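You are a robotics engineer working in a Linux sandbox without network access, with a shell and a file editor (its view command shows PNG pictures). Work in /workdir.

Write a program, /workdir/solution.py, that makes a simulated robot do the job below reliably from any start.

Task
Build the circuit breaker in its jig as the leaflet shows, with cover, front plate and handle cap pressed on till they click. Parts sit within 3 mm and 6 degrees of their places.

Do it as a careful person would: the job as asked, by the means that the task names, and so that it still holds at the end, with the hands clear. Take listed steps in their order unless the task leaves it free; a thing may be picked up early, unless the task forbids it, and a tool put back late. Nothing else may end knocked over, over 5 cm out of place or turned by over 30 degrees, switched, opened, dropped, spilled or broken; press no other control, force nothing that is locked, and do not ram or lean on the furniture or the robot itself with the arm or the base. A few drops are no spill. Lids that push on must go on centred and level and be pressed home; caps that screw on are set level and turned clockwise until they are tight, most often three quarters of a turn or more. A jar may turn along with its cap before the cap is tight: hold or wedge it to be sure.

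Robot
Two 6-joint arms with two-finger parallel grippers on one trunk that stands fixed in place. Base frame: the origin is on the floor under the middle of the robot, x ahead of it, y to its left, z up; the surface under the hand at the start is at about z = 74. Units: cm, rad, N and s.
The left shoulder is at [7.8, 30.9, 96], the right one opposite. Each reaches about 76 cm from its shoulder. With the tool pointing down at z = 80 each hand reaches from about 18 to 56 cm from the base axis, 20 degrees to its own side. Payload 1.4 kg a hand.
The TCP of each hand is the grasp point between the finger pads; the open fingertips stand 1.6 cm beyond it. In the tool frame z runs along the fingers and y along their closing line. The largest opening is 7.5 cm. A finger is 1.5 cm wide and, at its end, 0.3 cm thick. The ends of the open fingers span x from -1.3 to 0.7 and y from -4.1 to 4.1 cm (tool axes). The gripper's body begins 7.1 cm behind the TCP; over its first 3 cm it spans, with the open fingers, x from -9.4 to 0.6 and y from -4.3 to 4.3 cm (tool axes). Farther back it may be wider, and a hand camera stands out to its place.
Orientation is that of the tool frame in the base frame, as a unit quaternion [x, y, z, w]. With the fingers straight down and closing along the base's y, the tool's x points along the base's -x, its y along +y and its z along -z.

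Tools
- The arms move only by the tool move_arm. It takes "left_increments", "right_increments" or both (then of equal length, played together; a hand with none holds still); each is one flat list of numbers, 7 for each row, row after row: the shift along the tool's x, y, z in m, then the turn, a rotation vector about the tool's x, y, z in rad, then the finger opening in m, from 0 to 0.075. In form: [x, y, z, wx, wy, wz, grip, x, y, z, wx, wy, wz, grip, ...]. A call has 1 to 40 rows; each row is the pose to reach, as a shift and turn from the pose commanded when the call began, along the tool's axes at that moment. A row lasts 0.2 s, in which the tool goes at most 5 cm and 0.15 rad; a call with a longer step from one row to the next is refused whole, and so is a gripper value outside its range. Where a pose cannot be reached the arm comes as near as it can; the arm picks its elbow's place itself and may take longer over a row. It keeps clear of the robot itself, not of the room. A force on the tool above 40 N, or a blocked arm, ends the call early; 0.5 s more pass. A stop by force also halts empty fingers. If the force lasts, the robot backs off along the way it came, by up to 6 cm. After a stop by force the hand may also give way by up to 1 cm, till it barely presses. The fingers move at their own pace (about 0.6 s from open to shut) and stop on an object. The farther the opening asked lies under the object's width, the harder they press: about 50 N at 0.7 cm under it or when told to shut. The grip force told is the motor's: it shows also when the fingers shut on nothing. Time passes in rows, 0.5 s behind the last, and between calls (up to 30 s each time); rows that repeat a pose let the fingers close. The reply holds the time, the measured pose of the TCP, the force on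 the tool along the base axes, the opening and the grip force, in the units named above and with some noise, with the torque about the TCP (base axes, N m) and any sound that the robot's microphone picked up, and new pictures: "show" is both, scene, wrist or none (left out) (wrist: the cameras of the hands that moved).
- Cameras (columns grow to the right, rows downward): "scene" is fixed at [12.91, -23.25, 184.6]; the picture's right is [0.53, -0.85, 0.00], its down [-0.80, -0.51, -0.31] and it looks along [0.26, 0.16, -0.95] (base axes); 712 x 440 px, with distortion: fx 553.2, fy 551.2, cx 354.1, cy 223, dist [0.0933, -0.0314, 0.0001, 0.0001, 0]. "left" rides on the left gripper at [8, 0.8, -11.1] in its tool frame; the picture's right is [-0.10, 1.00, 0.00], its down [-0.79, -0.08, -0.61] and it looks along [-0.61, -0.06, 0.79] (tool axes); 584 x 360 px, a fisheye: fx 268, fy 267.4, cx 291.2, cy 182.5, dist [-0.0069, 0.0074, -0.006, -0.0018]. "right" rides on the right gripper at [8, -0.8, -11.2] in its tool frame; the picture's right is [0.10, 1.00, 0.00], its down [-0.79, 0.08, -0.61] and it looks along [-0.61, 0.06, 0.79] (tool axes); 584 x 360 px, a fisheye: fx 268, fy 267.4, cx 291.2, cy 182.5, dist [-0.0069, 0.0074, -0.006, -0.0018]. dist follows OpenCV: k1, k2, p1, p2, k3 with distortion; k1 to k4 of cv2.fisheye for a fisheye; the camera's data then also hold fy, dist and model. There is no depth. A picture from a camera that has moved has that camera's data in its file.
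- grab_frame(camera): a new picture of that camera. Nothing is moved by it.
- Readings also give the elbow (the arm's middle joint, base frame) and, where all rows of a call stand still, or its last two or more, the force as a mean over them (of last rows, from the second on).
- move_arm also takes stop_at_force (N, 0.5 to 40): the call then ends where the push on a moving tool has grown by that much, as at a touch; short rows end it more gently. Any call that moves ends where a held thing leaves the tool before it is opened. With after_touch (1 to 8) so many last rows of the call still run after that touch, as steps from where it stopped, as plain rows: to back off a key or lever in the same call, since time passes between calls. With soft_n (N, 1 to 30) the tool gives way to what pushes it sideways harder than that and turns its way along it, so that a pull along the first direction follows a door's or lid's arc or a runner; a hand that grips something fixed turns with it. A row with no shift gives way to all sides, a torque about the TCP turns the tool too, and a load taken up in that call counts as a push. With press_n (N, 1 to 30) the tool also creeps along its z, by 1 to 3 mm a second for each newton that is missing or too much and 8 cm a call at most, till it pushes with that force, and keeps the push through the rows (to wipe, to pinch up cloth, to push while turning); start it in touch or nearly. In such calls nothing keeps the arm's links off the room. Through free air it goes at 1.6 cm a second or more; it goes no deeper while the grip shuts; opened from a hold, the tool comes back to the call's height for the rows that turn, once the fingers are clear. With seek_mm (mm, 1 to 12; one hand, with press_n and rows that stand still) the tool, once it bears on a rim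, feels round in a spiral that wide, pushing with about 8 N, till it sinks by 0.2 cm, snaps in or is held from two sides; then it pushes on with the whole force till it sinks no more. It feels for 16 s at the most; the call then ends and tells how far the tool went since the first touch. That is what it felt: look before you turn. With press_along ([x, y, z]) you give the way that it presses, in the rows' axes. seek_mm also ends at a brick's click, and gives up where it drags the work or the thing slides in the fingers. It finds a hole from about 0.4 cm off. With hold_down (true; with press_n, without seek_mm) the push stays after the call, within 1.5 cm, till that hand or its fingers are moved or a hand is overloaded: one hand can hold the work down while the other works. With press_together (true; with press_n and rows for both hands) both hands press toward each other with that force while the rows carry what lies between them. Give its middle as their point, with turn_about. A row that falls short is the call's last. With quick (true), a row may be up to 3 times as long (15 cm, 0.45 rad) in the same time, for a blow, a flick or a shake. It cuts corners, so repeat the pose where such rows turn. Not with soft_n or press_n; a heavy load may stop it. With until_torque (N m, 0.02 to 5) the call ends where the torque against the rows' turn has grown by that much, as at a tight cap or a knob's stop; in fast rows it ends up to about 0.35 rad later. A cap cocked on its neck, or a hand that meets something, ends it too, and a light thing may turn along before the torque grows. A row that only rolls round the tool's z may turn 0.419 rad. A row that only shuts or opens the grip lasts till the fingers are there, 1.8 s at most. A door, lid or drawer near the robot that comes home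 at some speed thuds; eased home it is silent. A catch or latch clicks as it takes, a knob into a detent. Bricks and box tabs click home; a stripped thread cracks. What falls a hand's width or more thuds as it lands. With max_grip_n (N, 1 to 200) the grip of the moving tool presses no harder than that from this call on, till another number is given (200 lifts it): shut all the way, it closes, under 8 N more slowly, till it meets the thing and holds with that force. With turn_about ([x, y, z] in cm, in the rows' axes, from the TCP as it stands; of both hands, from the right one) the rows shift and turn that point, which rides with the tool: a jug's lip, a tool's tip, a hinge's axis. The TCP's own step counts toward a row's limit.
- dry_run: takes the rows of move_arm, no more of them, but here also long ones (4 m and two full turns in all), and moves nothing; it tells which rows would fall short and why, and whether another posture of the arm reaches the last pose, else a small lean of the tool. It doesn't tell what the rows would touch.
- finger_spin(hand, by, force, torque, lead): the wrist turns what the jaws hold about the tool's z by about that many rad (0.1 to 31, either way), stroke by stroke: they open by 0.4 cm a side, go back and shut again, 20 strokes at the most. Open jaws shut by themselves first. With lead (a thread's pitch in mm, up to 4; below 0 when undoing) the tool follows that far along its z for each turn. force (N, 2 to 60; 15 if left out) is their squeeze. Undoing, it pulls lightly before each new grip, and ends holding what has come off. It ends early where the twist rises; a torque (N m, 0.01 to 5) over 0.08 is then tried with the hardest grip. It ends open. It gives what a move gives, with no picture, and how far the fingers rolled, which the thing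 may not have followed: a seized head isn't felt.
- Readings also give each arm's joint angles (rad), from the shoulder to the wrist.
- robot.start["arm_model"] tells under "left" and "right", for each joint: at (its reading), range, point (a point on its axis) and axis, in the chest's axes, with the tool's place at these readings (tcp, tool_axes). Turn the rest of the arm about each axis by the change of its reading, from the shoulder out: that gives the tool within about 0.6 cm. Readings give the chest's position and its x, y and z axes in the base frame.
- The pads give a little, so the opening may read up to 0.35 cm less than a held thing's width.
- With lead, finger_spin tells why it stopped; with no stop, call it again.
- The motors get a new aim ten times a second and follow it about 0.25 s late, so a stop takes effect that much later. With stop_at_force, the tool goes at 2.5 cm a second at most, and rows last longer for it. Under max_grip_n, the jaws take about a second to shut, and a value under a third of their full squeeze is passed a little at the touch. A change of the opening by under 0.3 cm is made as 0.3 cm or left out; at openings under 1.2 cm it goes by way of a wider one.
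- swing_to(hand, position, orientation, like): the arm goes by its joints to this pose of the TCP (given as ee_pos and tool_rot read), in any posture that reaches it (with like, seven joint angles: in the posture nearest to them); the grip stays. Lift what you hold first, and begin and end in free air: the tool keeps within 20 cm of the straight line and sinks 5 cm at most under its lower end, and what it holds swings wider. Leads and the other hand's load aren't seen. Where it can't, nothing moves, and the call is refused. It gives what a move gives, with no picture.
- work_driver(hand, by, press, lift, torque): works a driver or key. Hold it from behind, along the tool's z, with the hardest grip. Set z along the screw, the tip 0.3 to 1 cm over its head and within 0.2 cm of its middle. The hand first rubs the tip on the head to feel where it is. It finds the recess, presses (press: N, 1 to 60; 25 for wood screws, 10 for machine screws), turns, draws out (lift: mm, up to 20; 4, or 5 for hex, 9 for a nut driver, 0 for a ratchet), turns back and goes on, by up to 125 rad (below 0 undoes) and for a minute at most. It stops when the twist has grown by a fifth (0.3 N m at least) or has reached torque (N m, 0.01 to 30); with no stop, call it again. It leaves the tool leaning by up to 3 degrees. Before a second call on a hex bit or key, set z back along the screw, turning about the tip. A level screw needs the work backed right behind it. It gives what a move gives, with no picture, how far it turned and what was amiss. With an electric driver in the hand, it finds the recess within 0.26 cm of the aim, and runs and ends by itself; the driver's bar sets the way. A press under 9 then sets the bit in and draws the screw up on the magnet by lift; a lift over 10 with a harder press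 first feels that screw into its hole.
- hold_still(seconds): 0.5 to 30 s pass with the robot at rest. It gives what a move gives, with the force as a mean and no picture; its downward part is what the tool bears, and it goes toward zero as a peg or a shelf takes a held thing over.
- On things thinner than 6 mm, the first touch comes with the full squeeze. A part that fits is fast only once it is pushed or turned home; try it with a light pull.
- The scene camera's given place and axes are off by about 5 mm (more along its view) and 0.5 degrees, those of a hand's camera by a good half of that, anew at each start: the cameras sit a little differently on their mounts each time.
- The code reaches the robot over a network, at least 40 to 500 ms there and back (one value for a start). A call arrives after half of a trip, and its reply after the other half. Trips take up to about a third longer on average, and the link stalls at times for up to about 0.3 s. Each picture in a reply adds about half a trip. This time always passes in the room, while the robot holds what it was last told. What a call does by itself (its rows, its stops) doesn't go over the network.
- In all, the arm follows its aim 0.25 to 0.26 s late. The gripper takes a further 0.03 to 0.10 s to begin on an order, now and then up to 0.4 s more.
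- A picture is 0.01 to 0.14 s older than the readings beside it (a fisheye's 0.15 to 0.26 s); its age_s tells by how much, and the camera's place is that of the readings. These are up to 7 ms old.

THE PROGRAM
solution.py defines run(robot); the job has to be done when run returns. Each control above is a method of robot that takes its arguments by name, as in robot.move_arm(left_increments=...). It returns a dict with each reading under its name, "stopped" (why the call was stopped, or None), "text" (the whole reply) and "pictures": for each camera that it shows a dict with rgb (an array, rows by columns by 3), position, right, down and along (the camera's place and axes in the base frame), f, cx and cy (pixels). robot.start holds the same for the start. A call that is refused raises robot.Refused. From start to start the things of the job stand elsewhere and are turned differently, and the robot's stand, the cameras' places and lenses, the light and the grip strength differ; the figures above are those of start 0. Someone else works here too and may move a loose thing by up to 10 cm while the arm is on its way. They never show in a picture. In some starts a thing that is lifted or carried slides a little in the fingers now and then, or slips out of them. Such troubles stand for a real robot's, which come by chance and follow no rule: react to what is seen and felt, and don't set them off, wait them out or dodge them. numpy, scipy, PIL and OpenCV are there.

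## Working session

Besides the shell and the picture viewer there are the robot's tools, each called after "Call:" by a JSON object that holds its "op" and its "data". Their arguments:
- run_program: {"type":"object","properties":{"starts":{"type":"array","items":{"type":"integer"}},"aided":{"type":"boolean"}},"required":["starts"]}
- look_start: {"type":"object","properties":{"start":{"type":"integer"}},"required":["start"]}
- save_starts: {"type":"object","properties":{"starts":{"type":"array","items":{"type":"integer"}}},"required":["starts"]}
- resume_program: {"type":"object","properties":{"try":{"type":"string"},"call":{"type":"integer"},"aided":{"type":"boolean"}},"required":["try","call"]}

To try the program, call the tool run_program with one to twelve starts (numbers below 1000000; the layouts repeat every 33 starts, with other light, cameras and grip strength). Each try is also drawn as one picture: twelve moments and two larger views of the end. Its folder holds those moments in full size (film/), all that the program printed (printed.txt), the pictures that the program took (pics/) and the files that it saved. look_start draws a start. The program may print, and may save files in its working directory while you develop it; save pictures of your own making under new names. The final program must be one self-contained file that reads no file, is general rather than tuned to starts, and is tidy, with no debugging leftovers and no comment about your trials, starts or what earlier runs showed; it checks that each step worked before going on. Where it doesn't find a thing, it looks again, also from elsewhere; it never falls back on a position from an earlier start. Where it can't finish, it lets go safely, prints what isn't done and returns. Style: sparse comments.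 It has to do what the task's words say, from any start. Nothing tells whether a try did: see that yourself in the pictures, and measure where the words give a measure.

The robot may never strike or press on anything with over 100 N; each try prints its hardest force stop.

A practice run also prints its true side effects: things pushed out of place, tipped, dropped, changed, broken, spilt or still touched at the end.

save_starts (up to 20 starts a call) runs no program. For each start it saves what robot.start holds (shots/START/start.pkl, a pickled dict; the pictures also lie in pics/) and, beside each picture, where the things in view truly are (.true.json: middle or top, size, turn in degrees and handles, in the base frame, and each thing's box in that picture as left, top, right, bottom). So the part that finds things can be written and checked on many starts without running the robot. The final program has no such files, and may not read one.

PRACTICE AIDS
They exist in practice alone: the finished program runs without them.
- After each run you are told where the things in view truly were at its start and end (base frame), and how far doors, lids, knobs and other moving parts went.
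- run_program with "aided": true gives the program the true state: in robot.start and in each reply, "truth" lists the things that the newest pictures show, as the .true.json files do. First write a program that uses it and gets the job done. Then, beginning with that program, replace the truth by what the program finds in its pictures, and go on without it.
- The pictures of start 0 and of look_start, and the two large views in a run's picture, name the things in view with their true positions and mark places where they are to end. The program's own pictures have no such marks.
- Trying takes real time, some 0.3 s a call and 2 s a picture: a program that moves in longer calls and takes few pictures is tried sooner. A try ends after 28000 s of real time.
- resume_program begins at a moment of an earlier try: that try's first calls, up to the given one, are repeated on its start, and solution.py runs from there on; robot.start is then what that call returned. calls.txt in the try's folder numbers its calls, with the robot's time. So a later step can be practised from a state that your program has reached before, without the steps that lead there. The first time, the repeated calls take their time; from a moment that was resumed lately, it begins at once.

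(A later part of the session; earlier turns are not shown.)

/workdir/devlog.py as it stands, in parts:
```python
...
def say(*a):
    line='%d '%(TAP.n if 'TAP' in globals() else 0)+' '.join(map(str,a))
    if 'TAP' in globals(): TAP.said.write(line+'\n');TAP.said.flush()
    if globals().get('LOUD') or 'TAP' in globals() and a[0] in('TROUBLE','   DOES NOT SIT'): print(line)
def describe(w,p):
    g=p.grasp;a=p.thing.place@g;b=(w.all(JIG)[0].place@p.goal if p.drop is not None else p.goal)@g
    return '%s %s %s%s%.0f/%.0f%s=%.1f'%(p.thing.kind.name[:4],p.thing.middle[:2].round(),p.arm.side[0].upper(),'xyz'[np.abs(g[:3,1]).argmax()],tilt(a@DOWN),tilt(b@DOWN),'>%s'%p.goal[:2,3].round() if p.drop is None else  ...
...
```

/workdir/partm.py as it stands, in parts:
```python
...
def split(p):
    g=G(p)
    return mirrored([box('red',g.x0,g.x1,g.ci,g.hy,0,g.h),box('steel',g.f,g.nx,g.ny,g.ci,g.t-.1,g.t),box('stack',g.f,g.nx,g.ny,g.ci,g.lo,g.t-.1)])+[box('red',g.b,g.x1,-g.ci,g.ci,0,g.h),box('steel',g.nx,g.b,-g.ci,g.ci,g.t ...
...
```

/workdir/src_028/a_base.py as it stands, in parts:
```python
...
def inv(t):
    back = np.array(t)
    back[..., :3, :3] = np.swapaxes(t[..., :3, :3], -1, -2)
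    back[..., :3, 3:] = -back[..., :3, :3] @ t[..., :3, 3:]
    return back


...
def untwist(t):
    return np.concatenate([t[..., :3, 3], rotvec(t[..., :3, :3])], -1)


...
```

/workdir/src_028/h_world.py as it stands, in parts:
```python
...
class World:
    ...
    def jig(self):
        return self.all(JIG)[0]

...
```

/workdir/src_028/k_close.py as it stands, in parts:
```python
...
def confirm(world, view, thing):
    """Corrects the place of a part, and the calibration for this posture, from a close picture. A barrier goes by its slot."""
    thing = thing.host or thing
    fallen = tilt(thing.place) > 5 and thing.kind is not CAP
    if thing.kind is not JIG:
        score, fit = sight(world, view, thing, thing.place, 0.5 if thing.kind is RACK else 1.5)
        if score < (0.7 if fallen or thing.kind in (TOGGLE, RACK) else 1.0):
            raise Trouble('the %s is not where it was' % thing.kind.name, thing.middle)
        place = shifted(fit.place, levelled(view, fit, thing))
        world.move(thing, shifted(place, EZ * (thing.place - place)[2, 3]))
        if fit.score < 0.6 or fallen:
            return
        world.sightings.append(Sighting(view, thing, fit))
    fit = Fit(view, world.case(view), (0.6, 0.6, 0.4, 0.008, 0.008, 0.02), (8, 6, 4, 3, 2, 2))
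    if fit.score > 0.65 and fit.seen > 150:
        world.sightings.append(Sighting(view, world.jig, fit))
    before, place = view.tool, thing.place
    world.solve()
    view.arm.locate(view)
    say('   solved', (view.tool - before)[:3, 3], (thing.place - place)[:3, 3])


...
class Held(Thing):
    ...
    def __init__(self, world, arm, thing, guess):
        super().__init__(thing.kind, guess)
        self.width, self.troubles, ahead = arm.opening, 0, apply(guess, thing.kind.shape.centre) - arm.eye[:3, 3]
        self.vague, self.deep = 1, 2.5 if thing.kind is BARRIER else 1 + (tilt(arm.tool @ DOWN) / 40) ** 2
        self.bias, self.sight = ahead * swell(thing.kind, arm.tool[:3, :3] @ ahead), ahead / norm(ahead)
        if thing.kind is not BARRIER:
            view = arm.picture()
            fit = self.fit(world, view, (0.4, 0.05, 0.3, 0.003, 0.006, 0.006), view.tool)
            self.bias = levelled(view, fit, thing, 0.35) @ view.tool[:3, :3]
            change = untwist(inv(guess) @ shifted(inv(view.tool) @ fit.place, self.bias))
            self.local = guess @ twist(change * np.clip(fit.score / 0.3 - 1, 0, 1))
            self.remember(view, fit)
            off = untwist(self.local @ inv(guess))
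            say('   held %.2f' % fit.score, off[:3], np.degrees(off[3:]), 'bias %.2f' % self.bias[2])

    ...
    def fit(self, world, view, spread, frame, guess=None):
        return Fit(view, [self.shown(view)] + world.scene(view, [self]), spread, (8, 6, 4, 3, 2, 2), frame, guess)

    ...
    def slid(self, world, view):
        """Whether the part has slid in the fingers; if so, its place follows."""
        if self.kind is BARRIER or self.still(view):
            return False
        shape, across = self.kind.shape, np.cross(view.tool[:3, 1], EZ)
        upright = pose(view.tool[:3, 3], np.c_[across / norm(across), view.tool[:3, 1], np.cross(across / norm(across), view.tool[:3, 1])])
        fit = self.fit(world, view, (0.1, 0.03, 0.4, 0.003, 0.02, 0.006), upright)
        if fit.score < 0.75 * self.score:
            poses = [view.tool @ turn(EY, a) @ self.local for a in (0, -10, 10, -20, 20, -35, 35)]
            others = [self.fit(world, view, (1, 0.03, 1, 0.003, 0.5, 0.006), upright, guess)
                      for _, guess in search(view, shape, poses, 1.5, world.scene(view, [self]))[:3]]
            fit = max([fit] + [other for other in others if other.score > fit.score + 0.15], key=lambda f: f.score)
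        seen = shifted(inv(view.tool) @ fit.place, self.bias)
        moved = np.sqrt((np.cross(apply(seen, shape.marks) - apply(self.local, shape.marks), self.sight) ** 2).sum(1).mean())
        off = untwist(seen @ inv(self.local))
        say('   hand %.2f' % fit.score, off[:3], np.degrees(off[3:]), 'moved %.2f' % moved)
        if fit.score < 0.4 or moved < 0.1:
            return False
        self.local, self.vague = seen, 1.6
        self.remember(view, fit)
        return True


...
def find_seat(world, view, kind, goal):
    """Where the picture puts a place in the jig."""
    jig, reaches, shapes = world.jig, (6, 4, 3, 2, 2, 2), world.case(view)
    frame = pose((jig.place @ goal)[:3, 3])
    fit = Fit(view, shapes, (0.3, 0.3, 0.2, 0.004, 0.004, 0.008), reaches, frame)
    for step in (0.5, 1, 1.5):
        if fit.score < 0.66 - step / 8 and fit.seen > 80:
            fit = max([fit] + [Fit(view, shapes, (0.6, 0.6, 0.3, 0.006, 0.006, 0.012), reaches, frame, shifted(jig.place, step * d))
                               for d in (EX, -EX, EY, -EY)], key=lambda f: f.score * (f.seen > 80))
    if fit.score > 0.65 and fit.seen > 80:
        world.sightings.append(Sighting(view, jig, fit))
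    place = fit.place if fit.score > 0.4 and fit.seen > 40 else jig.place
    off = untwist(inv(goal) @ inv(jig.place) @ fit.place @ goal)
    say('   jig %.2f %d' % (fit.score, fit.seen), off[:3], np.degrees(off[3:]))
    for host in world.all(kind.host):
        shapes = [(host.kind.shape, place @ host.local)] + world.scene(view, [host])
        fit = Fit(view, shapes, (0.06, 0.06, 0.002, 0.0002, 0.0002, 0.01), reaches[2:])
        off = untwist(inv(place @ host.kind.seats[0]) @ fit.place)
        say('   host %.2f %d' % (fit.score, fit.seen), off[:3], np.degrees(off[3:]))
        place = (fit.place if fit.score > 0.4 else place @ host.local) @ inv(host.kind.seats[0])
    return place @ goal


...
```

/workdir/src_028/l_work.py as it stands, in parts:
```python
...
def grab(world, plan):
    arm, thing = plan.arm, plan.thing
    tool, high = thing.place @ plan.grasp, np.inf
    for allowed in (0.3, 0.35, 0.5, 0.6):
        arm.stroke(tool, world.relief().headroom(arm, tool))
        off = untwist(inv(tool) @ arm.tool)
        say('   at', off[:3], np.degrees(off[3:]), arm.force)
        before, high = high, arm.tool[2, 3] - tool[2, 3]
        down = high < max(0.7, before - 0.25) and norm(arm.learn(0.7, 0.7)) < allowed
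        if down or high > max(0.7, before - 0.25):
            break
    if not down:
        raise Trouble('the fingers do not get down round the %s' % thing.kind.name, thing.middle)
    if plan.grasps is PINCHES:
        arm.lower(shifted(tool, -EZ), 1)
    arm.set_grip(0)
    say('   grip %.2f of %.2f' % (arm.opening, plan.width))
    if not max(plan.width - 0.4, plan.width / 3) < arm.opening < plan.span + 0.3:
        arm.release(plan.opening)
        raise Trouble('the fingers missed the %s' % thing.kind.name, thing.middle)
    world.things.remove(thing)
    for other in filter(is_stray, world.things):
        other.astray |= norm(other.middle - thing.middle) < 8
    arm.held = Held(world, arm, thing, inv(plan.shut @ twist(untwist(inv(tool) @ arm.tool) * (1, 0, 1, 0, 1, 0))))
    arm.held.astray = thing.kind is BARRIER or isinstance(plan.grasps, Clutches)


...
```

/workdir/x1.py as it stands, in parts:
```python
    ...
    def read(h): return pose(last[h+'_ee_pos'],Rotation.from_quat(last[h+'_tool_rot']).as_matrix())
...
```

```bash
cd /workdir && cat src/a_base.py src/c_parts.py src/f_arm.py
```

```text
import contextlib
import copy
import functools
import itertools
import re

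import cv2
import numpy as np
from scipy import fft
from scipy.spatial import ConvexHull, cKDTree
from scipy.spatial.transform import Rotation

EX, EY, EZ = np.eye(3)
DOWN = np.diag([-1.0, 1, -1, 1])


# ---------------------------------------------------------------- geometry (cm, rad)

def skew(v):
    return np.array([[0, -v[2], v[1]], [v[2], 0, -v[0]], [-v[1], v[0], 0]])


def rot(v):
    angle = np.sqrt(np.dot(v, v))
    if angle < 1e-12:
        return np.eye(3)
    k = skew(np.asarray(v) / angle)
    return np.eye(3) + np.sin(angle) * k + (1 - np.cos(angle)) * k @ k


def rotvec(r):
    v = np.stack([r[..., 2, 1] - r[..., 1, 2], r[..., 0, 2] - r[..., 2, 0], r[..., 1, 0] - r[..., 0, 1]], -1) / 2
    s, c = np.linalg.norm(v, axis=-1), (np.trace(r, axis1=-2, axis2=-1) - 1) / 2
    if np.min(c) < -0.99:
        return Rotation.from_matrix(r).as_rotvec()
    return v * (np.arctan2(s, c) / np.maximum(s, 1e-12))[..., None]


def pose(p=(0, 0, 0), r=None):
    t = np.eye(4)
    t[:3, 3] = p
    if r is not None:
        t[:3, :3] = r
    return t


def turn(axis, degrees):
    return pose(r=rot(axis * np.radians(degrees)))


def inv(t):
    back = np.array(t)
    back[..., :3, :3] = np.swapaxes(t[..., :3, :3], -1, -2)
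    back[..., :3, 3:] = -back[..., :3, :3] @ t[..., :3, 3:]
    return back


def apply(t, points):
    points = np.asarray(points, float)
    if points.ndim == 1:
        return t[..., :3, :3] @ points + t[..., :3, 3]
    return points @ np.swapaxes(t[..., :3, :3], -1, -2) + t[..., None, :3, 3]


def twist(d):
    return pose(d[:3], rot(d[3:]))


def untwist(t):
    return np.concatenate([t[..., :3, 3], rotvec(t[..., :3, :3])], -1)


def adjoint(t):
    """Carries a twist from the frame t to the frame that t is given in."""
    r = t[:3, :3]
    return np.block([[r, skew(t[:3, 3]) @ r], [0 * r, r]])


def shifted(t, d):
    moved = np.array(t)
    moved[..., :3, 3] += d
    return moved


def heading(t):
    return np.degrees(np.arctan2(t[1, 0] - t[0, 1], t[0, 0] + t[1, 1]))


def tilt(t):
    return np.degrees(np.arccos(np.clip(t[..., 2, 2], -1, 1)))


def wrap(degrees):
    return (degrees + 180) % 360 - 180


def norm(v):
    return float(np.linalg.norm(v))


class Trouble(Exception):
    """A step that did not work; with a spot, things there may not be as they are believed to be."""

    def __init__(self, text, spot=None):
        super().__init__(text)
        self.spot = spot


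class OutOfReach(Trouble):
    pass


# ---------------------------------------------------------------- the kit
# Parts are given as they stand in the breaker: x away from the robot, y to the left, z from their foot.

TABLE, POLE = 74.0, 3.4
SLOTS = (-3.9, -1.3, 1.3, 3.9)
POLES = [(0, k * POLE, 0) for k in (-1, 0, 1)]


def bolt(x, y, z):
    return [peg('steel', (x, y, z), 0.67, 0.08, sides=12), peg('hole', (x, y, z), 0.48, 0.54, sides=6)]


def lug(inner, outer):
    return [box('steel', inner, outer, -1, 1, 0.35, 3.2), peg('hole', ((inner + outer) / 2, 0, 3.3), 0.29, 0.02, sides=6),
            peg('hole', (outer - 0.01, 0, 1.4), 0.71, 0.02, axis=0, sides=10)]


def jig_solids():
    quarter = bolt(7.9, 7.3, 0.81) + [
        box('steel', 6.79, 9.11, 5.41, 6.12, 0.81, 2.04), box('steel', 8.41, 9.11, 3.89, 5.41, 0.81, 2.04),
        box('black', 0.7, 6.95, 1.6, 1.8, 1.31, 3.62), box('black', 7.03, 7.22, 1.21, 2.19, 1.31, 3.62),
        box('black', 7.22, 8.25, 1.21, 1.4, 1.31, 3.62), box('black', 7.22, 8.25, 2, 2.19, 1.31, 3.62),
        box('black', 2.2, 2.34, 4.62, 4.98, 1.31, 3.62), box('black', 8, 8.25, 2.19, 4.98, 0.81, 1.92)]
    half = [box('black', -8.25, 8.25, 4.98, 5.25, 0.81, 3.62), box('black', -0.7, 0.7, 1.6, 1.8, 1.31, 2.36)]
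    for x in (-6.19, -2.83, 3.22, 6.18):
        half += [box('black', x - 0.07, x + 0.07, y0, y1, 1.31, 3.62) for y0, y1 in ((1.24, 2.16), (4.64, 4.98))]
    return (mirrored(mirrored(quarter, 0) + half) + mirrored([box('black', 8, 8.25, -1.21, 1.21, 0.81, 1.92)], 0)
            + spread([patch('board', -5.61, -3.4, -0.81, 0.81, 1.31)], POLES)
            + [box('board', -9.46, 9.46, -8.32, 8.32, 0, 0.81), box('black', -8.24, 8.24, -5.24, 5.24, 0.81, 1.31),
               box('black', 2.09, 2.31, -4.98, 4.98, 1.31, 1.8)])


def cover_solids():
    half = [box('white', -1.57, 1.57, 4.58, 5.26, 0.85, 3.63), box('white', -1.57, 1.57, 0.8, 2.26, 0.85, 3.63),
            box('grey', -1.57, 1.57, 2.26, 4.58, 2.2, 2.4), box('black', -1.2, 1.2, 0.8, 1.68, 3.63, 5.13)]
    end = [box('white', 1.57, 6.31, -5.26, 5.26, 0.85, 3.63), box('black', 1.2, 1.78, -1.68, 1.68, 3.63, 5.13)]
    vents = [patch('hole', x - 0.12, x + 0.12, -1.09, 1.09, 3.63) for x in (3.8, 4.4, 5, 5.6)]
    tabs = mirrored(mirrored([box('white', 1.35, 2.1, 4.65, 4.9, 0, 0.85)], 0))
    return (mirrored(half) + mirrored(end, 0) + spread(vents, POLES) + tabs
            + [patch('orange', -5.81, -3.31, 1.01, 4.41, 3.63)])


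class Kind:
    """What a thing looks like, where it belongs and how it may be held.

    seats: places in the jig. holds: (closing axes, reluctance, bounds of the block that is held).
    gates: (height over the seat at which it meets a guide, play along x, play along y). drop: how far it may slide in
    by itself. host: the part that it goes onto. twins: (axis, angles) of the turns after which it looks much the same.
    """

    def __init__(self, name, solids, marker, count=1, seats=(), holds=(), gates=(), drop=0.0, turns=(0,), host=None,
                 clicks=False, twins=None, label=None):
        self.name, self.shape, self.marker, self.count = name, Shape(solids), PAINTS.index(marker), count
        self.seats = [pose(s[:3]) @ turn(EZ, s[3] if len(s) > 3 else 0) for s in seats]
        self.holds, self.gates, self.drop, self.host, self.clicks, self.label = holds, np.array(gates), drop, host, clicks, label
        self.turns, middle = [turn(EZ, a) for a in turns], pose(self.shape.centre)
        self.twins = twins and np.array([middle @ turn(twins[0], a) @ inv(middle) for a in twins[1]])
        bounds = np.array([(v.min(0), v.max(0)) for v in self.shape.solids])
        bulk = np.ptp(bounds, axis=1).prod(1)
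        self.balance = bulk @ bounds.mean(1) / bulk.sum()
        faces = np.unique(ConvexHull(self.shape.points).equations.round(4), axis=0)
        heights = -faces[:, :3] @ self.balance - faces[:, 3]
        stable = (heights[:, None] * (faces[:, :3] @ faces[:, :3].T) <= heights + 1e-3).all(1)
        self.rests = [np.eye(4)]
        for face in faces[stable & (heights < 1.5 * self.balance[2])]:
            if all(rest[2, :3] @ face[:3] > -0.95 for rest in self.rests):
                axis = np.cross(EZ, face[:3]) if face[2] < 0.999 else EY
                self.rests.append(pose((0, 0, -face[3]), rot(axis / norm(axis) * np.arccos(-face[2]))))


JIG = Kind('jig', jig_solids(), 'board')
RACK_SOLIDS = [box('navy', -6.5, 6.5, -2.2, 2.2, 0, 0.5)] + mirrored(bolt(5.67, 0, 0.5), 0) + spread(
    mirrored([box('navy', 0.24, 0.55, -1.6, 1.6, 0.5, 2)], 0), [(x, 0, 0) for x in SLOTS])
RACK = Kind('rack', RACK_SOLIDS, 'navy', seats=[(x, 0, 0.5, 90) for x in SLOTS])
FULL_RACK = Kind('rack', RACK_SOLIDS + [box('grey', x - 0.14, x + 0.14, -2.75, 2.75, 0.5, 6.1) for x in SLOTS], 'navy')
CONTACT = Kind('fixed contact', lug(1.27, 2.75) + [
    box('copper', -2.75, 2.75, -1.01, 1.01, 0, 0.35), box('steel', -2.47, -1.85, -0.37, 0.37, 0.35, 0.51)],
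    'copper', 3, [(5.16, y, 1.31) for y in (0, POLE, -POLE)],
    [('xyz', 0, 1.27, 2.75, -1, 1, 0, 3.2)], [(2.31, 0.6, 0.22), (0.55, 0.1, 0.12)], drop=0.1)
SPLITTER = Kind('splitter pack', mirrored([
    box('red', -1.29, 1.29, 1.29, 1.51, 0, 3.95), box('steel', -1.12, -0.02, 0.65, 1.29, 3.8, 3.9),
    box('stack', -1.12, -0.02, 0.65, 1.29, 0.2, 3.8)]) + [
    box('red', 1.2, 1.29, -1.29, 1.29, 0, 3.75), box('steel', -0.02, 1.26, -1.29, 1.29, 3.8, 3.9),
    box('stack', -0.02, 1.2, -1.29, 1.29, 0.2, 3.8)],
    'red', 3, [(4.7, y, 1.8) for y in (0, POLE, -POLE)],
    [('yz', 0, -1.29, 1.29, -1.51, 1.51, 0, 3.95), ('x', 0.2, -1.29, 1.29, 0.65, 1.51, 0, 3.9),
     ('x', 0.2, -1.29, 1.29, -1.51, -0.65, 0, 3.9)], [(1.82, 0.11, 0.11)], drop=1.15)
TRIP = Kind('trip unit', lug(-0.97, -2.45) + mirrored([box('brown', -0.53, 2.45, 1.3, 1.51, 0, 4.25)]) + [
    box('steel', -0.36, 2.45, -1.3, 1.3, 4.1, 4.25), peg('blue', (1.36, 0, 4.25), 0.53, 0.06, sides=10),
    box('brown', 2.25, 2.45, -1.3, 1.3, 0, 1.15), box('brown', -0.53, 2.25, -1.3, 1.3, 0, 0.3),
    box('copper', -2.45, -0.53, -1, 1, 0, 0.35),
    box('hole', -0.2, 2.2, -1.3, 1.3, 0.35, 4.1), box('stack', 2.2, 2.3, -0.8, 0.8, 1.15, 4.1)],
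    'brown', 3, [(-5.46, y, 1.31) for y in (0, POLE, -POLE)],
    [('yz', 0, -0.53, 2.45, -1.51, 1.51, 0, 4.25), ('x', 0.5, -0.53, 2.45, -1.51, 1.51, 0, 4.25),
     ('y', 0.3, -2.45, -0.97, -1, 1, 0, 3.2)], [(2.31, 0.12, 0.11), (0.55, 0.12, 0.12)], drop=1.3)
CROSSBAR = Kind('contact crossbar', spread([
    box('cream', -2.65, -0.67, -1.08, 1.08, 0, 2.5), patch('copper', -2.36, -0.67, -0.34, 0.34, 2.5),
    box('copper', -0.67, 2.64, -0.4, 0.4, 0.45, 1.17)], POLES) + [box('cream', -2.27, -1.05, -4.88, 4.88, 0.1, 1.32)],
    'cream', 1, [(1.66, 0, 2.28)],
    [('xyz', 0, -2.65, -0.67, y - 1.08, y + 1.08, 0, 2.5) for _, y, _ in POLES] + [('y', 4, -0.67, 2.64, -0.4, 0.4, 0.2, 1.5)],
    [(3, 0.38, 0.2), (1.24, 0.1, 0.1)], drop=0.4)
TOGGLE = Kind('toggle mechanism', mirrored([
    box('mirror', -2.14, -0.4, 1.21, 1.48, 0, 4.55), box('mirror', 0.96, 2.14, 1.21, 1.48, 0, 4.55),
    box('mirror', -0.4, 0.96, 1.21, 1.48, 2.3, 4.55), box('hole', -1.7, 1.82, 0.41, 1.21, 3.8, 4.54)]) + [
    box('mirror', 0, 0.52, -0.39, 0.39, 4.55, 7.45), box('steel', -2.07, 2.04, -0.4, 0.4, 4.25, 4.56),
    box('brass', -2.04, -1.74, -1.21, 1.21, 4, 4.3), box('brass', 1.8, 2.1, -1.21, 1.21, 4, 4.3)],
    'hole', 1, [(-0.28, 0, 1.31)], [('y', 0, -2.14, 2.14, -1.48, 1.48, 2.3, 4.55), ('xy', 1, 0, 0.52, -0.39, 0.39, 4.55, 7.45)],
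    [(4.25, 0.55, 0.5), (3.47, 1, 0.13), (2.3, 0.1, 0.11)], drop=0.4, twins=(EZ, (0, 180)))
COVER = Kind('cover', cover_solids(), 'orange', 1, [(0, 0, 2.77)], [('xy', 0, -1.78, 1.78, -1.68, 1.68, 3.63, 5.13)],
             [(2.1, 0.12, 0.15), (0.9, 0.1, 0.1)], clicks=True)
CLOSED = Shape(jig_solids() + spread(cover_solids(), [COVER.seats[0][:3, 3]]))
TERMINALS = [peg('brass', (x, y, 2.15), 0.22, 0.03, sides=6) for x in (-1.02, 1.02) for y in (-0.6, 0, 0.6)]
ALARM, SHUNT = (
    Kind(name, [box(paint, -1.5, 1.5, -1.1, 1.1, 0, 2.15)] + TERMINALS, paint, 1, [(0, y, 5.17)],
         [('xyz', 0, -1.5, 1.5, -1.1, 1.1, 0, 2.15)], [(1.23, 0.09, 0.09)], drop=0.6, host=COVER, twins=(EZ, (0, 180)), label=label)
    for name, paint, y, label in (('alarm switch', 'yellow', 3.42, ('AL', 1.15)), ('shunt release', 'blue', -3.42, ('SHT', 1.5))))
PLATE = Kind('front plate', mirrored([
    box('slate', -2.7, 2.7, 1.8, 5.03, 1.17, 1.37), box('slate', -2.7, 2.7, 4.83, 5.03, 0, 1.17)]) + mirrored([
    box('slate', 2.5, 2.7, -4.83, 4.83, 0, 1.17), box('slate', 1.88, 2.7, -1.8, 1.8, 1.17, 1.37)], 0) + [
    patch('orange', -2.68, -2.07, -4.9, 4.9, 1.37)],
    'orange', 1, [(0, 0, 6.4)], [('x', 0, -2.7, 2.7, -5.03, 5.03, 0, 1.37)], [(0.95, 0.5, 0.25), (0.4, 0.1, 0.1)],
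    host=COVER, clicks=True)
CAP = Kind('handle cap', [box('red', -0.65, 0.65, -1.09, 1.09, 0, 2.18)], 'red', 1, [(-0.02, 0, 7.9)],
           [('xyz', 0, -0.65, 0.65, -1.09, 1.09, 0, 2.18)], [(0.86, 0.08, 0.08)], turns=(0, 180), host=TOGGLE, clicks=True,
           twins=(EX, (0, 90, 180, 270)))
BARRIER = Kind('phase barrier', [box('grey', -2.75, -1.96, -0.25, 0.25, 0, 5.6), box('grey', -1.96, 2.75, -0.14, 0.14, 0, 5.6)],
               'grey', 4, [(10.03, -1.7, 1.31), (10.03, 1.7, 1.31), (-10.03, 1.7, 1.31, 180), (-10.03, -1.7, 1.31, 180)],
               [('y', 0, -1.96, 2.75, -0.14, 0.14, 0, 5.6)], [(2.31, 0.12, 0.08)], twins=(EY, (0, 90, 180, 270)))
SQUARE = Shape([box('grey', -2.75, 2.75, -0.16, 0.16, 0, 5.6)], plain=True)
CAPSIZE = pose(2 * BARRIER.shape.centre * EZ) @ turn(EX, 180)
LEAFLET = Kind('leaflet', [('paper', apply(turn(EY, -60), box('paper', 0, 29.7, -21, 21, -0.3, 0)[1]))], 'paper')
STAND = Shape([box('paper', x, 19, -21, 21, 0, min(1.73 * x + 1, 26)) for x in np.arange(0, 15, 0.5)], step=99)
ORDER = [CONTACT, SPLITTER, TRIP, CROSSBAR, TOGGLE, COVER, ALARM, SHUNT, PLATE, CAP, BARRIER]
SWELL = dict(zip(ORDER + [RACK], [(-2, 22), (-5, 11), (0, -14), (14, 14), (14, 9), (9, 13), (-10, -3), (-5, -7), (0, 0), (15, 24),
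                                  (10, 10), (10, 10)]))


def swell(kind, sight):
    """How much larger than it is a thing shows along that line of sight; SWELL has it in thousandths, from the side and from above."""
    return np.interp(abs(sight[2]) / norm(sight), (0.35, 0.85), SWELL.get(kind, (0, 0))) / 1000


SECTIONS = np.array([(-6.1, 0.48, -6.92, 0.34, 2.48), (-4.73, 0.51, -5.78, 0.26, 2.44),  # z, both x, both y of a finger
                     (-0.61, 0.59, -2.34, 0.02, 0.66), (1.63, 0.63, -0.47, 0, 0.31)])


def finger_at(z):
    return [np.interp(z, SECTIONS[:, 0], column) for column in SECTIONS.T[1:]]


def finger_solids(opening, paint):
    rings = [[(x, opening / 2 + y, s[0]) for x in s[1:3] for y in s[3:]] for s in SECTIONS]
    return mirrored([(paint, np.array(a + b)) for a, b in zip(rings, rings[1:])])


PALM = [box('finger', -9.4, 0.8, -5, 5, -10, -6.1), box('finger', -7.6, -1.2, -3.2, 3.2, -26, -10)]


# ---------------------------------------------------------------- an arm

SLIDING = np.array([5, 12, 4, 5, 5, 6]) / 1000  # how far a moving joint trails its command
DOWNWARD = np.array([-1, 1, 1, -1, -1, -1])  # the way that each joint turns at the end of a downward stroke
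LEAD, RUN_UP = SLIDING * DOWNWARD, np.array([25, 25, 30, 40, 25, 25]) / 1000 * DOWNWARD
STIFFNESS = np.array([80, 80, 80, 10, 10, 10])  # N m a rad
OPEN, FIRM = 7.5, (20, 29, 36)


class Arm:
    """One arm. Its errors: joint offsets (6), sag (4), place of its base (6) and of its camera (6)."""

    def __init__(self, robot, side):
        self.robot, self.side, self.chain = robot, side, Chain(robot.start, side)
        self.errors, self.trim, self.grip = np.zeros(22), np.zeros(3), OPEN
        self.held, self.latest, self.clicked, self.arrived, self.last_held = None, None, False, True, np.eye(4)
        self.note(robot.start)
        self.command = self.reading
        self.told_mount = self.mount = inv(self.reading) @ View(robot.start['pictures'][side]).told

    def note(self, reply):
        self.reading = pose(reply[self.side + '_ee_pos'], Rotation.from_quat(reply[self.side + '_tool_rot']).as_matrix())
        self.q, self.opening = self.chain.inverse(self.reading), reply[self.side + '_opening']
        self.force = np.array(reply[self.side + '_wrist_force'])
        if self.held:
            self.last_held = self.tool @ self.held.place

    def stand(self, errors):
        return pose(self.chain.base) @ twist(errors[10:16]) @ pose(-self.chain.base)

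    def true(self, q, errors=None, loads=None):
        errors = self.errors if errors is None else errors
        loads = self.chain.loads(q) if loads is None else loads
        return self.stand(errors) @ self.chain.forward(q + errors[:6] + loads * np.r_[0, errors[6:10], 0])

    def aim(self, t):
        """The joint readings at which the tool truly is at t."""
        q = bent = self.chain.inverse(inv(self.stand(self.errors)) @ t) - self.errors[:6]
        for _ in range(2):
            q = bent - self.chain.loads(q) * np.r_[0, self.errors[6:10], 0]
        return q

    def room(self, t):
        return self.chain.room(self.aim(t))

    @property
    def tool(self):
        return self.true(self.q)

    @property
    def eye(self):
        return twist(self.errors[16:]) @ self.mount

    def picture(self):
        view = View(self.robot.grab_frame(camera=self.side)['pictures'][self.side])
        view.arm, view.opening, view.held, view.beside = self, self.opening, self.held, []
        view.q = self.chain.inverse(view.told @ inv(self.told_mount))
        self.locate(view)
        self.latest = view
        return view

    def locate(self, view):
        view.tool = self.true(view.q)
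        view.place = view.tool @ self.eye

    def play(self, path, grip=None):
        """Commands these joint angles, one a row."""
        self.grip = self.grip if grip is None else float(np.clip(grip, 0, OPEN))
        path = np.vstack([self.chain.inverse(self.command), self.chain.within(path)])
        pieces = (self.lengths(path) / 4.3).astype(int) + 1
        poses = self.chain.forward(np.vstack([np.linspace(a, b, n + 1)[1:] for a, b, n in zip(path, path[1:], pieces)]))
        for part in np.array_split(poses, (len(poses) + 39) // 40):
            rows = np.c_[untwist(inv(self.command) @ part), np.full(len(part), self.grip)] / (100, 100, 100, 1, 1, 1, 100)
            try:
                reply = self.robot.move_arm(**{self.side + '_increments': rows.ravel().tolist()})
            except self.robot.Refused as refusal:
                raise Trouble('a move was refused: %s' % refusal)
            self.note(reply)
            self.clicked |= any(sound in str(reply.get('heard')) for sound in ('snap', 'click'))
            if 'heard' in reply or reply['stopped']:
                say('   HEARD', reply.get('heard'), reply['stopped'])
            short = re.search(r'out of reach.*?row (\d+)', reply['text'])
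            if short:
                say('   SHORT', reply['text'][short.start():][:150].split('\n')[0])
            self.command = part[int(short[1]) - 1 if short else -1]
            if reply['stopped']:
                self.command, self.trim = self.reading, np.zeros(3)
            self.arrived = not (short or reply['stopped'])
            if not self.arrived:
                break
        if self.held and (self.opening < self.held.width / 2 or 'left the tool' in str(reply['stopped'])):
            kind, self.held = self.held.kind, None
            raise Trouble('the %s slipped out of the fingers' % kind.name, self.tool[:3, 3])

    def follow(self, path, speed, grip=None):
        """Runs along a path of joint readings, leading each joint by its friction."""
        lead, last, rows = np.zeros(6), self.q, []
        for q in self.timed(path, speed):
            moving = np.abs(q - last) > 0.0015
            lead, last = np.where(moving, np.sign(q - last) * SLIDING, lead), np.where(moving, q, last)
            rows.append(q + lead)
        self.play(np.array(rows + rows[-1:]), grip)

    def lengths(self, path):
        t = self.chain.forward(path)
        steps = untwist(inv(t[:-1]) @ t[1:])
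        return np.maximum(np.linalg.norm(steps[:, :3], axis=1), np.linalg.norm(steps[:, 3:], axis=1) * 30)

    def timed(self, path, speed):
        """Rows along a finely given path, easing in and out; speed in cm a row."""
        along = np.r_[0, np.cumsum(self.lengths(path) + 1e-9)]
        count = int(along[-1] / speed) + 1
        pace = np.r_[0.3, 0.65, np.ones(count - 1), 0.65, 0.3] if count > 1 else np.ones(1)
        marks = np.cumsum(pace) / pace.sum() * along[-1]
        return np.stack([np.interp(marks, along, joint) for joint in path.T], 1)

    def line(self, a, b):
        shift, swing = b[:3, 3] - a[:3, 3], rotvec(b[:3, :3] @ a[:3, :3].T)
        shares = np.linspace(0, 1, int(norm(shift) + 20 * norm(swing)) + 2)
        return self.aim(np.array([pose(a[:3, 3] + s * shift, rot(s * swing) @ a[:3, :3]) for s in shares]))

    def slide(self, t, speed=2.0):
        self.follow(self.line(self.tool, t), speed)

    def descent(self, t, length):
        return self.aim(np.array([shifted(t, EZ * h) for h in np.r_[np.linspace(length, 0, int(length / 0.4) + 2), 0]]))

    def stroke(self, t, length):
        """Comes down to a pose from that far above it, each joint from the same side every time."""
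        down = self.descent(t, length)
        up = self.line(self.tool, shifted(self.tool, EZ * max(t[2, 3] + length - self.tool[2, 3], 0)))
        way = self.timed(np.vstack([up, np.linspace(up[-1], down[0] - RUN_UP, 20)]), 1.8)
        self.play(np.vstack([way, down[0] - np.outer((1, 0.65, 0.3), RUN_UP), down]) + LEAD)

    def lower(self, t, length):
        self.play(self.descent(t, length)[1:] + LEAD)

    def learn(self, across, down=0.0):
        """Takes shares of how far the last stroke has missed as an error in what is believed to be commanded."""
        meant = self.chain.forward(self.chain.inverse(self.command) - LEAD)
        miss = np.clip(self.reading[:3, 3] - meant[:3, 3], (-1.2, -1.2, -0.45), 1.2)
        if self.arrived:
            trim = np.clip(self.trim + miss * (across, across, down), -0.8, 0.8)
            self.command = shifted(self.command, trim - self.trim) @ pose(r=rot(untwist(inv(meant) @ self.reading)[3:] * down / 4))
            self.trim = trim
        return miss

    def rehearse(self, t):
        for _ in range(3):
            self.stroke(t, 1.2)
            miss, self.trim = self.learn(0.7, 0.9), np.zeros(3)
            say('   rehearsed', miss)
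            if norm(miss[:2]) < 0.35 and abs(miss[2]) < 0.44:
                break

    def press(self, point, forces):
        """Pushes straight down at a point, harder each time till it clicks: each joint's spring is loaded with its share."""
        q = self.q + self.errors[:6]
        pivots = np.vstack([self.chain.base, self.chain.joints(q)])[[0, 1, 2, 3, 4, 4]]
        levers = (self.chain.axes(q) * np.cross(apply(inv(self.stand(self.errors)), point) - pivots, -EZ)).sum(1) / 100
        start, load, gain = self.q + LEAD, 3, 1
        for force in forces:
            self.play(start + np.outer(np.r_[np.linspace(load, force * gain, 7), [force * gain] * 3], levers / STIFFNESS))
            say('   pressed', force, self.force, self.clicked)
            if self.clicked:
                break
            load, gain = force * gain, np.clip(gain * force / max(norm(self.force), 1), 0.7, 1.3)
        self.relax()

    def relax(self):
        path = np.array([self.chain.inverse(self.command), self.q])
        self.play(np.linspace(*path, int(self.lengths(path)[0] / 2.5) + 2)[1:])

        for _ in range(3):
            self.play(np.tile(self.chain.inverse(self.command), (2, 1)), opening)
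            if self.arrived:
                break

    def release(self, opening):
        """Opens the fingers, but does not leave them wedged between other things."""
        self.held, shut = None, self.opening
        self.set_grip(opening)
        if self.opening < self.grip - 0.08: say('   WEDGED', self.opening, self.grip)
        if self.opening < self.grip - 0.08:
            self.set_grip(max(self.opening - 0.3, (self.opening + shut) / 2 + 0.03))
```

```bash
cd /workdir && cat devlog.py brief.py t6.py build.sh; grep -n "say(\|describe(\|mark(" src/*.py | cut -c1-150 | grep -v "k_close\|l_work"
```

```text
import pickle, time, traceback, sys, os
np.set_printoptions(precision=2,suppress=True,linewidth=170)
LINES=[];WORLDS=[]
_init=World.__init__
def _new(w,r): _init(w,r);WORLDS.append(w)
World.__init__=_new
def say(*a):
    line='%d '%(TAP.n if 'TAP' in globals() else 0)+' '.join(map(str,a))
    if 'TAP' in globals(): TAP.said.write(line+'\n');TAP.said.flush()
    if globals().get('LOUD') or 'TAP' in globals() and a[0] in('TROUBLE','   DOES NOT SIT'): print(line)
def describe(w,p):
    g=p.grasp;a=p.thing.place@g;b=(w.all(JIG)[0].place@p.goal if p.drop is not None else p.goal)@g
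    return '%s %s %s%s%.0f/%.0f%s=%.1f'%(p.thing.kind.name[:4],p.thing.middle[:2].round(),p.arm.side[0].upper(),'xyz'[np.abs(g[:3,1]).argmax()],tilt(a@DOWN),tilt(b@DOWN),'>%s'%p.goal[:2,3].round() if p.drop is None else 'd%.1f'%p.drop if p.drop>0 else '',p.cost)+(' then '+describe(w,p.onward) if p.onward else '')
class Tap:
    def __init__(s, robot):
        s.r=robot;s.start=robot.start;s.Refused=robot.Refused;s.n=s.pictures=0;s.f=open('log.stream','wb');s.said=open('say.txt','w')
    def put(s,*x): pickle.dump(x,s.f);s.f.flush()
    def __getattr__(s, name):
        def call(**kw):
            if WORLDS: s.put('states',s.n,pickle.dumps(freeze(WORLDS[-1],True)))
            r=getattr(s.r,name)(**kw);s.put('log',s.n,(name,kw,dict(r)));s.n+=1;s.pictures+=name=='grab_frame';return r
        return call
def records(f):
    with open(f,'rb') as h:
        while True:
            try: yield pickle.load(h)
            except (EOFError,pickle.UnpicklingError): return
def freeze(w,light=False):
    things=list({id(t):t for t in w.things+[s.thing for s in w.sightings]+[t.host for t in w.things if t.host]}.values())
    ix=lambda t:[id(x) for x in things].index(id(t))
    return dict(things=[(t.kind.name,t.local.copy(),ix(t.host) if t.host else None,t in w.things,{k:v for k,v in vars(t).items() if k not in('kind','local','host')}) for t in things],
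        arms=[{k:(v if k!='held' or not v else (v.kind.name,{k:x for k,x in vars(v).items() if k not in('kind','look','mask')})) for k,v in vars(a).items() if k not in('robot','chain','latest')} for a in w.arms],
        sightings=[(w.arms.index(s.arm),ix(s.thing),{k:v for k,v in vars(s).items() if k not in('arm','thing')}) for s in w.sightings if not light],
        more={k:v for k,v in vars(w).items() if k not in('arms','things','sightings') and not(light and k=='inland')})
def thaw(w,d):
    K={k.name:k for k in globals().values() if isinstance(k,Kind) and k is not FULL_RACK}
    T=[Thing(K[n],l) for n,l,*_ in d['things']]
    for t,(_,_,h,_,m) in zip(T,d['things']): t.host=None if h is None else T[h];vars(t).update(m)
    w.things=[t for t,x in zip(T,d['things']) if x[3]];w.sightings=[]
    for a,v in zip(w.arms,d['arms']):
        vars(a).update(v)
        if 'command' not in v: a.command=a.chain.forward(a.q+a.lag)
        if a.held: n,m=a.held;a.held=Held.__new__(Held);vars(a.held).update(m);a.held.kind=K[n]
    for a,t,v in d['sightings']:
        s=Sighting.__new__(Sighting);vars(s).update(v);s.arm,s.thing=w.arms[a],T[t];w.sightings.append(s)
    vars(w).update(d['more'])
    if w.inland is not None: w.inland=w.inland.astype(np.float32)
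    elif w.all(JIG): w.inland=np.maximum(GROUND[...,0]-w.jig.middle[0]+20,0)
    return w
def mark(w,tag):
    say('MARK',tag)
    if 'TAP' in globals():
        d=freeze(w);d['more']['inland']=d['more']['inland'].astype(np.float16);TAP.put('marks',TAP.n,(tag,d))
if 'run' in globals():
  _run=run
  def run(robot):
    global TAP
    import resource
    TAP=Tap(robot);t0=time.time();c0=time.process_time()
    if robot.start.get('time_s',9)>1:
        for line in open('/workdir/resume.txt'):
            f,n=line.split();n=int(n)
        print('resumed',f,n)
        if os.path.exists('/workdir/runs/%s/log.stream'%f): R=records('/workdir/runs/%s/log.stream'%f)
        else:
            d=pickle.load(open('/workdir/runs/%s/log.pkl'%f,'rb'));R=[('start',0,d['start'])]+[('log',k,x) for k,x in enumerate(d['log'])]+[('marks',k,x) for k,x in d['marks'].items()];del d
        for what,k,x in R:
            if k<n or what=='marks' and k==n: TAP.put(what,k,x)
            if what=='start': TAP.start=x
            if what=='marks' and k==n: frozen=x[1]
        del R;TAP.n=n
        globals()['take_stock']=lambda w:thaw(w,frozen)
    else: TAP.put('start',0,dict(robot.start))
    try: _run(TAP)
    except Exception: traceback.print_exc(limit=-3,file=sys.stdout)
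    print('calls',TAP.n,'pictures',TAP.pictures,'real',round(time.time()-t0),'cpu',round(time.process_time()-c0),'MB',resource.getrusage(resource.RUSAGE_SELF).ru_maxrss//1024)
import sys,re
run,s,a,b=map(int,sys.argv[1:5]);out=[];last=None
f=lambda x:'('+' '.join('%g'%round(float(v),2) for v in x.split())+')'
for l in open('runs/%03d_start%d/say.txt'%(run,s)):
    n=int(l.split()[0])
    if not a<=n<=b or 'MARK' in l: continue
    v=re.findall(r'\[([^\]]*)\]',l);w=l.split()
    if w[1]=='peck': last=(v[0],float(v[2].split()[2]));continue
    if w[1]=='aim':
        p=[float(x)+float(y) for x,y in zip(last[0].split(),v[0].split()+[0])];t='%.2f,%.2f,%.2f~%s'%(*p,w[-3][1:3] if w[-3][0]=='0' else 'ok')
    elif w[1] in('jig','host'): t='%s%s/%s%s'%(w[1][0].upper(),w[2][1:],w[3],f(v[0]))
    elif w[1] in('still','rehearsed'): continue
    else: t='\n'*(l[len(w[0])+1]!=' ' or w[1]=='DOES')+'%d '%n+re.sub(r'\[([^\]\']*)\]',lambda m:f(m[1]),' '.join(w[1:]))
    out.append(t)
print(' | '.join(out).replace(' | \n','\n'))
from dev import *
KINDS={k.name:k for k in ORDER+[JIG,RACK,LEAFLET]}
class R0:
    def __init__(s,n): s.start=start(n)
def stocked(n):
    w=World(R0(n));d=pickle.load(open(f'stock/{n}.pkl','rb'))
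    w.things=[Thing(KINDS[k],p) for k,p in d['things']]
    for t in w.all(BARRIER): t.host=w.all(RACK)[0];t.local=inv(t.host.place)@t.local
    w.inland=np.maximum(GROUND[...,0]-w.jig.middle[0]+20,0)
    for a,(e,m) in zip(w.arms,d['arms']): a.errors,a.mount=e,m
    return w
def show(w,p):
    if not np.isfinite(p.cost): return 'NONE@%s/%d'%(p.thing.middle[:2].round(),heading(p.thing.place))
    g=p.grasp;a=p.thing.place@g;b=(w.all(JIG)[0].place@p.goal if p.drop is not None else p.goal)@g
    return '%s%s%.0f/%.0f%s=%.1f'%(p.arm.side[0].upper(),'xyz'[np.abs(g[:3,1]).argmax()],tilt(a@DOWN),tilt(b@DOWN),'>'+'~'*int(p.span>p.width)+p.thing.kind.name[:2] if p.drop is None else 'd%.1f'%p.drop if p.drop>0 else '',p.cost)
def settled(k,t):
    r=k.rests[rest_of(k,t)];return shifted(turn(EZ,heading(t@inv(r)))@r,(t[0,3],t[1,3],74))
def dry(w,kinds=ORDER):
    jig=w.all(JIG)[0];out=[]
    for kind in kinds:
        o=[]
        for seat in kind.seats:
            for _ in range(5):
                loose=[t for t in w.all(kind) if t.host is not jig]
                if not loose: break
                try: p=plan_move(w,loose,seat)
                except Trouble as e: o.append(str(e));p=Plan(np.inf,loose[0])
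                o.append(show(w,p));w.things.remove(p.thing)
                if p.drop is None and np.isfinite(p.cost): w.things.append(Thing(p.thing.kind,settled(p.thing.kind,p.goal)))
                else: w.things.append(Thing(kind,seat,jig));break
        out.append(kind.name[:4]+' '+' '.join(o))
    return out
def one(n):
    w=stocked(n);t0=time.time();o=dry(w);print(n,w.all(JIG)[0].middle[:2].round(),round(time.time()-t0),'s',' | '.join(o));sys.stdout.flush()
if __name__=='__main__':
    from multiprocessing import Pool
    Pool(2).map(one,[int(a) for a in sys.argv[1:]] or [int(f[6:-4]) for f in sorted(glob.glob('stock/*.pkl'))],1)
#!/bin/bash
cd /workdir; cat src/*.py "$@" > solution.py
src/f_arm.py:83:                say('   HEARD', reply.get('heard'), reply['stopped'])
src/f_arm.py:86:                say('   SHORT', reply['text'][short.start():][:150].split('\n')[0])
src/f_arm.py:154:            say('   rehearsed', miss)
src/f_arm.py:166:            say('   pressed', force, self.force, self.clicked)
src/f_arm.py:186:        if self.opening < self.grip - 0.08: say('   WEDGED', self.opening, self.grip)
src/i_find.py:284:            say('   stray %s %.2f %d' % (kind.name, fit.score, fit.score * fit.seen), thing.middle, fit.place[2, :3])
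src/i_find.py:304:    say('   looked; missing', [k.name for k in missing(world)])
```

```bash
cd /workdir && cat ed.py | head -30; cat > final.py <<'E'
# builds the tidy file from src/ (drops dev-only lines) and checks it for unused names
import glob,re,ast,sys,builtins
text=''.join(open(f).read() for f in sorted(glob.glob('src/*.py')))
out=[l for l in text.split('\n') if not re.match(r'\s*(say|mark)\(',l) and not l.rstrip().endswith('# dev')]
text='\n'.join(out)
assert 'say(' not in text and 'describe(' not in text
tree=ast.parse(text)
for fn in [n for n in ast.walk(tree) if isinstance(n,ast.FunctionDef)]:
    st={n.id for n in ast.walk(fn) if isinstance(n,ast.Name) and isinstance(n.ctx,ast.Store)}|{a.arg for a in fn.args.args}
    ld={n.id for n in ast.walk(fn) if isinstance(n,ast.Name) and isinstance(n.ctx,ast.Load)}
    un=st-ld-{'_','self'}
    if un: print('unused in',fn.name,un)
loads={n.id for n in ast.walk(tree) if isinstance(n,ast.Name) and isinstance(n.ctx,ast.Load)}|{n.attr for n in ast.walk(tree) if isinstance(n,ast.Attribute) and isinstance(n.ctx,ast.Load)}
for n in ast.walk(tree):
    if isinstance(n,(ast.FunctionDef,ast.ClassDef)) and n.name not in loads and not n.name.startswith('__') and n.name!='run': print('unused def',n.name)
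    if isinstance(n,ast.Attribute) and isinstance(n.ctx,ast.Store) and n.attr not in loads: print('unused attr',n.attr)
    if isinstance(n,ast.Name) and isinstance(n.ctx,ast.Store) and n.id.isupper() and n.id not in loads: print('unused const',n.id)
    if isinstance(n,(ast.Import,ast.ImportFrom)):
        for a in n.names:
            if (a.asname or a.name) not in loads: print('unused import',a.name)
defined={n.id for n in ast.walk(tree) if isinstance(n,ast.Name) and isinstance(n.ctx,ast.Store)}|{n.name for n in ast.walk(tree) if isinstance(n,(ast.FunctionDef,ast.ClassDef))}|{n.arg for n in ast.walk(tree) if isinstance(n,ast.arg)}|{(a.asname or a.name) for n in ast.walk(tree) if isinstance(n,(ast.Import,ast.ImportFrom)) for a in n.names}|{n.name for n in ast.walk(tree) if isinstance(n,ast.ExceptHandler)}|set(dir(builtins))
print('undefined',{n.id for n in ast.walk(tree) if isinstance(n,ast.Name)}-defined)
print('lines',len(out),'longest',max(map(len,out)))
open(sys.argv[1] if len(sys.argv)>1 else 'tidy.py','w').write(text)
E
python3 - <<'E'
import re
def edit(f,pairs):
    s=open(f).read()
    for a,b in pairs:
        assert s.count(a)==1,(f,a,s.count(a))
        s=s.replace(a,b)
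    open(f,'w').write(s)
edit('src/f_arm.py',[("""            if 'heard' in reply or reply['stopped']:
""","""            if 'heard' in reply or reply['stopped']:  # dev
"""),("""            if short:
                say(""","""            if short:  # dev
                say("""),("say('   WEDGED', self.opening, self.grip)","say('   WEDGED', self.opening, self.grip)  # dev")])
edit('src/l_work.py',[("        off = untwist(inv(tool) @ arm.tool)\n","        off = untwist(inv(tool) @ arm.tool)  # dev\n")])
edit('src/k_close.py',[("    before, place = view.tool, thing.place\n","    before, place = view.tool, thing.place  # dev\n"),
("            off = untwist(self.local @ inv(guess))\n","            off = untwist(self.local @ inv(guess))  # dev\n"),
("        off = untwist(seen @ inv(self.local))\n","        off = untwist(seen @ inv(self.local))  # dev\n"),
("    off = untwist(inv(goal) @ inv(jig.place) @ fit.place @ goal)\n","    off = untwist(inv(goal) @ inv(jig.place) @ fit.place @ goal)  # dev\n"),
("        off = untwist(inv(place @ host.kind.seats[0]) @ fit.place)\n","        off = untwist(inv(place @ host.kind.seats[0]) @ fit.place)  # dev\n")])
E
python3 final.py
```

```text
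def sub(f,a,b,n=1):
    f='/workdir/'+(f if '.' in f else __import__('glob').glob('/workdir/src/%s_*.py'%f)[0][9:])
    s=open(f).read();assert a in s,(f,a);open(f,'w').write(s.replace(a,b) if n==0 else s.replace(a,b,n))
def between(f,a,b,new):
    f='/workdir/'+(f if '.' in f else __import__('glob').glob('/workdir/src/%s_*.py'%f)[0][9:])
    s=open(f).read();i=s.index(a);j=s.index(b,i+1) if b else len(s);open(f,'w').write(s[:i]+new+s[j:])
unused in lying {'rest'}
unused def wrap
undefined set()
lines 2621 longest 141
```

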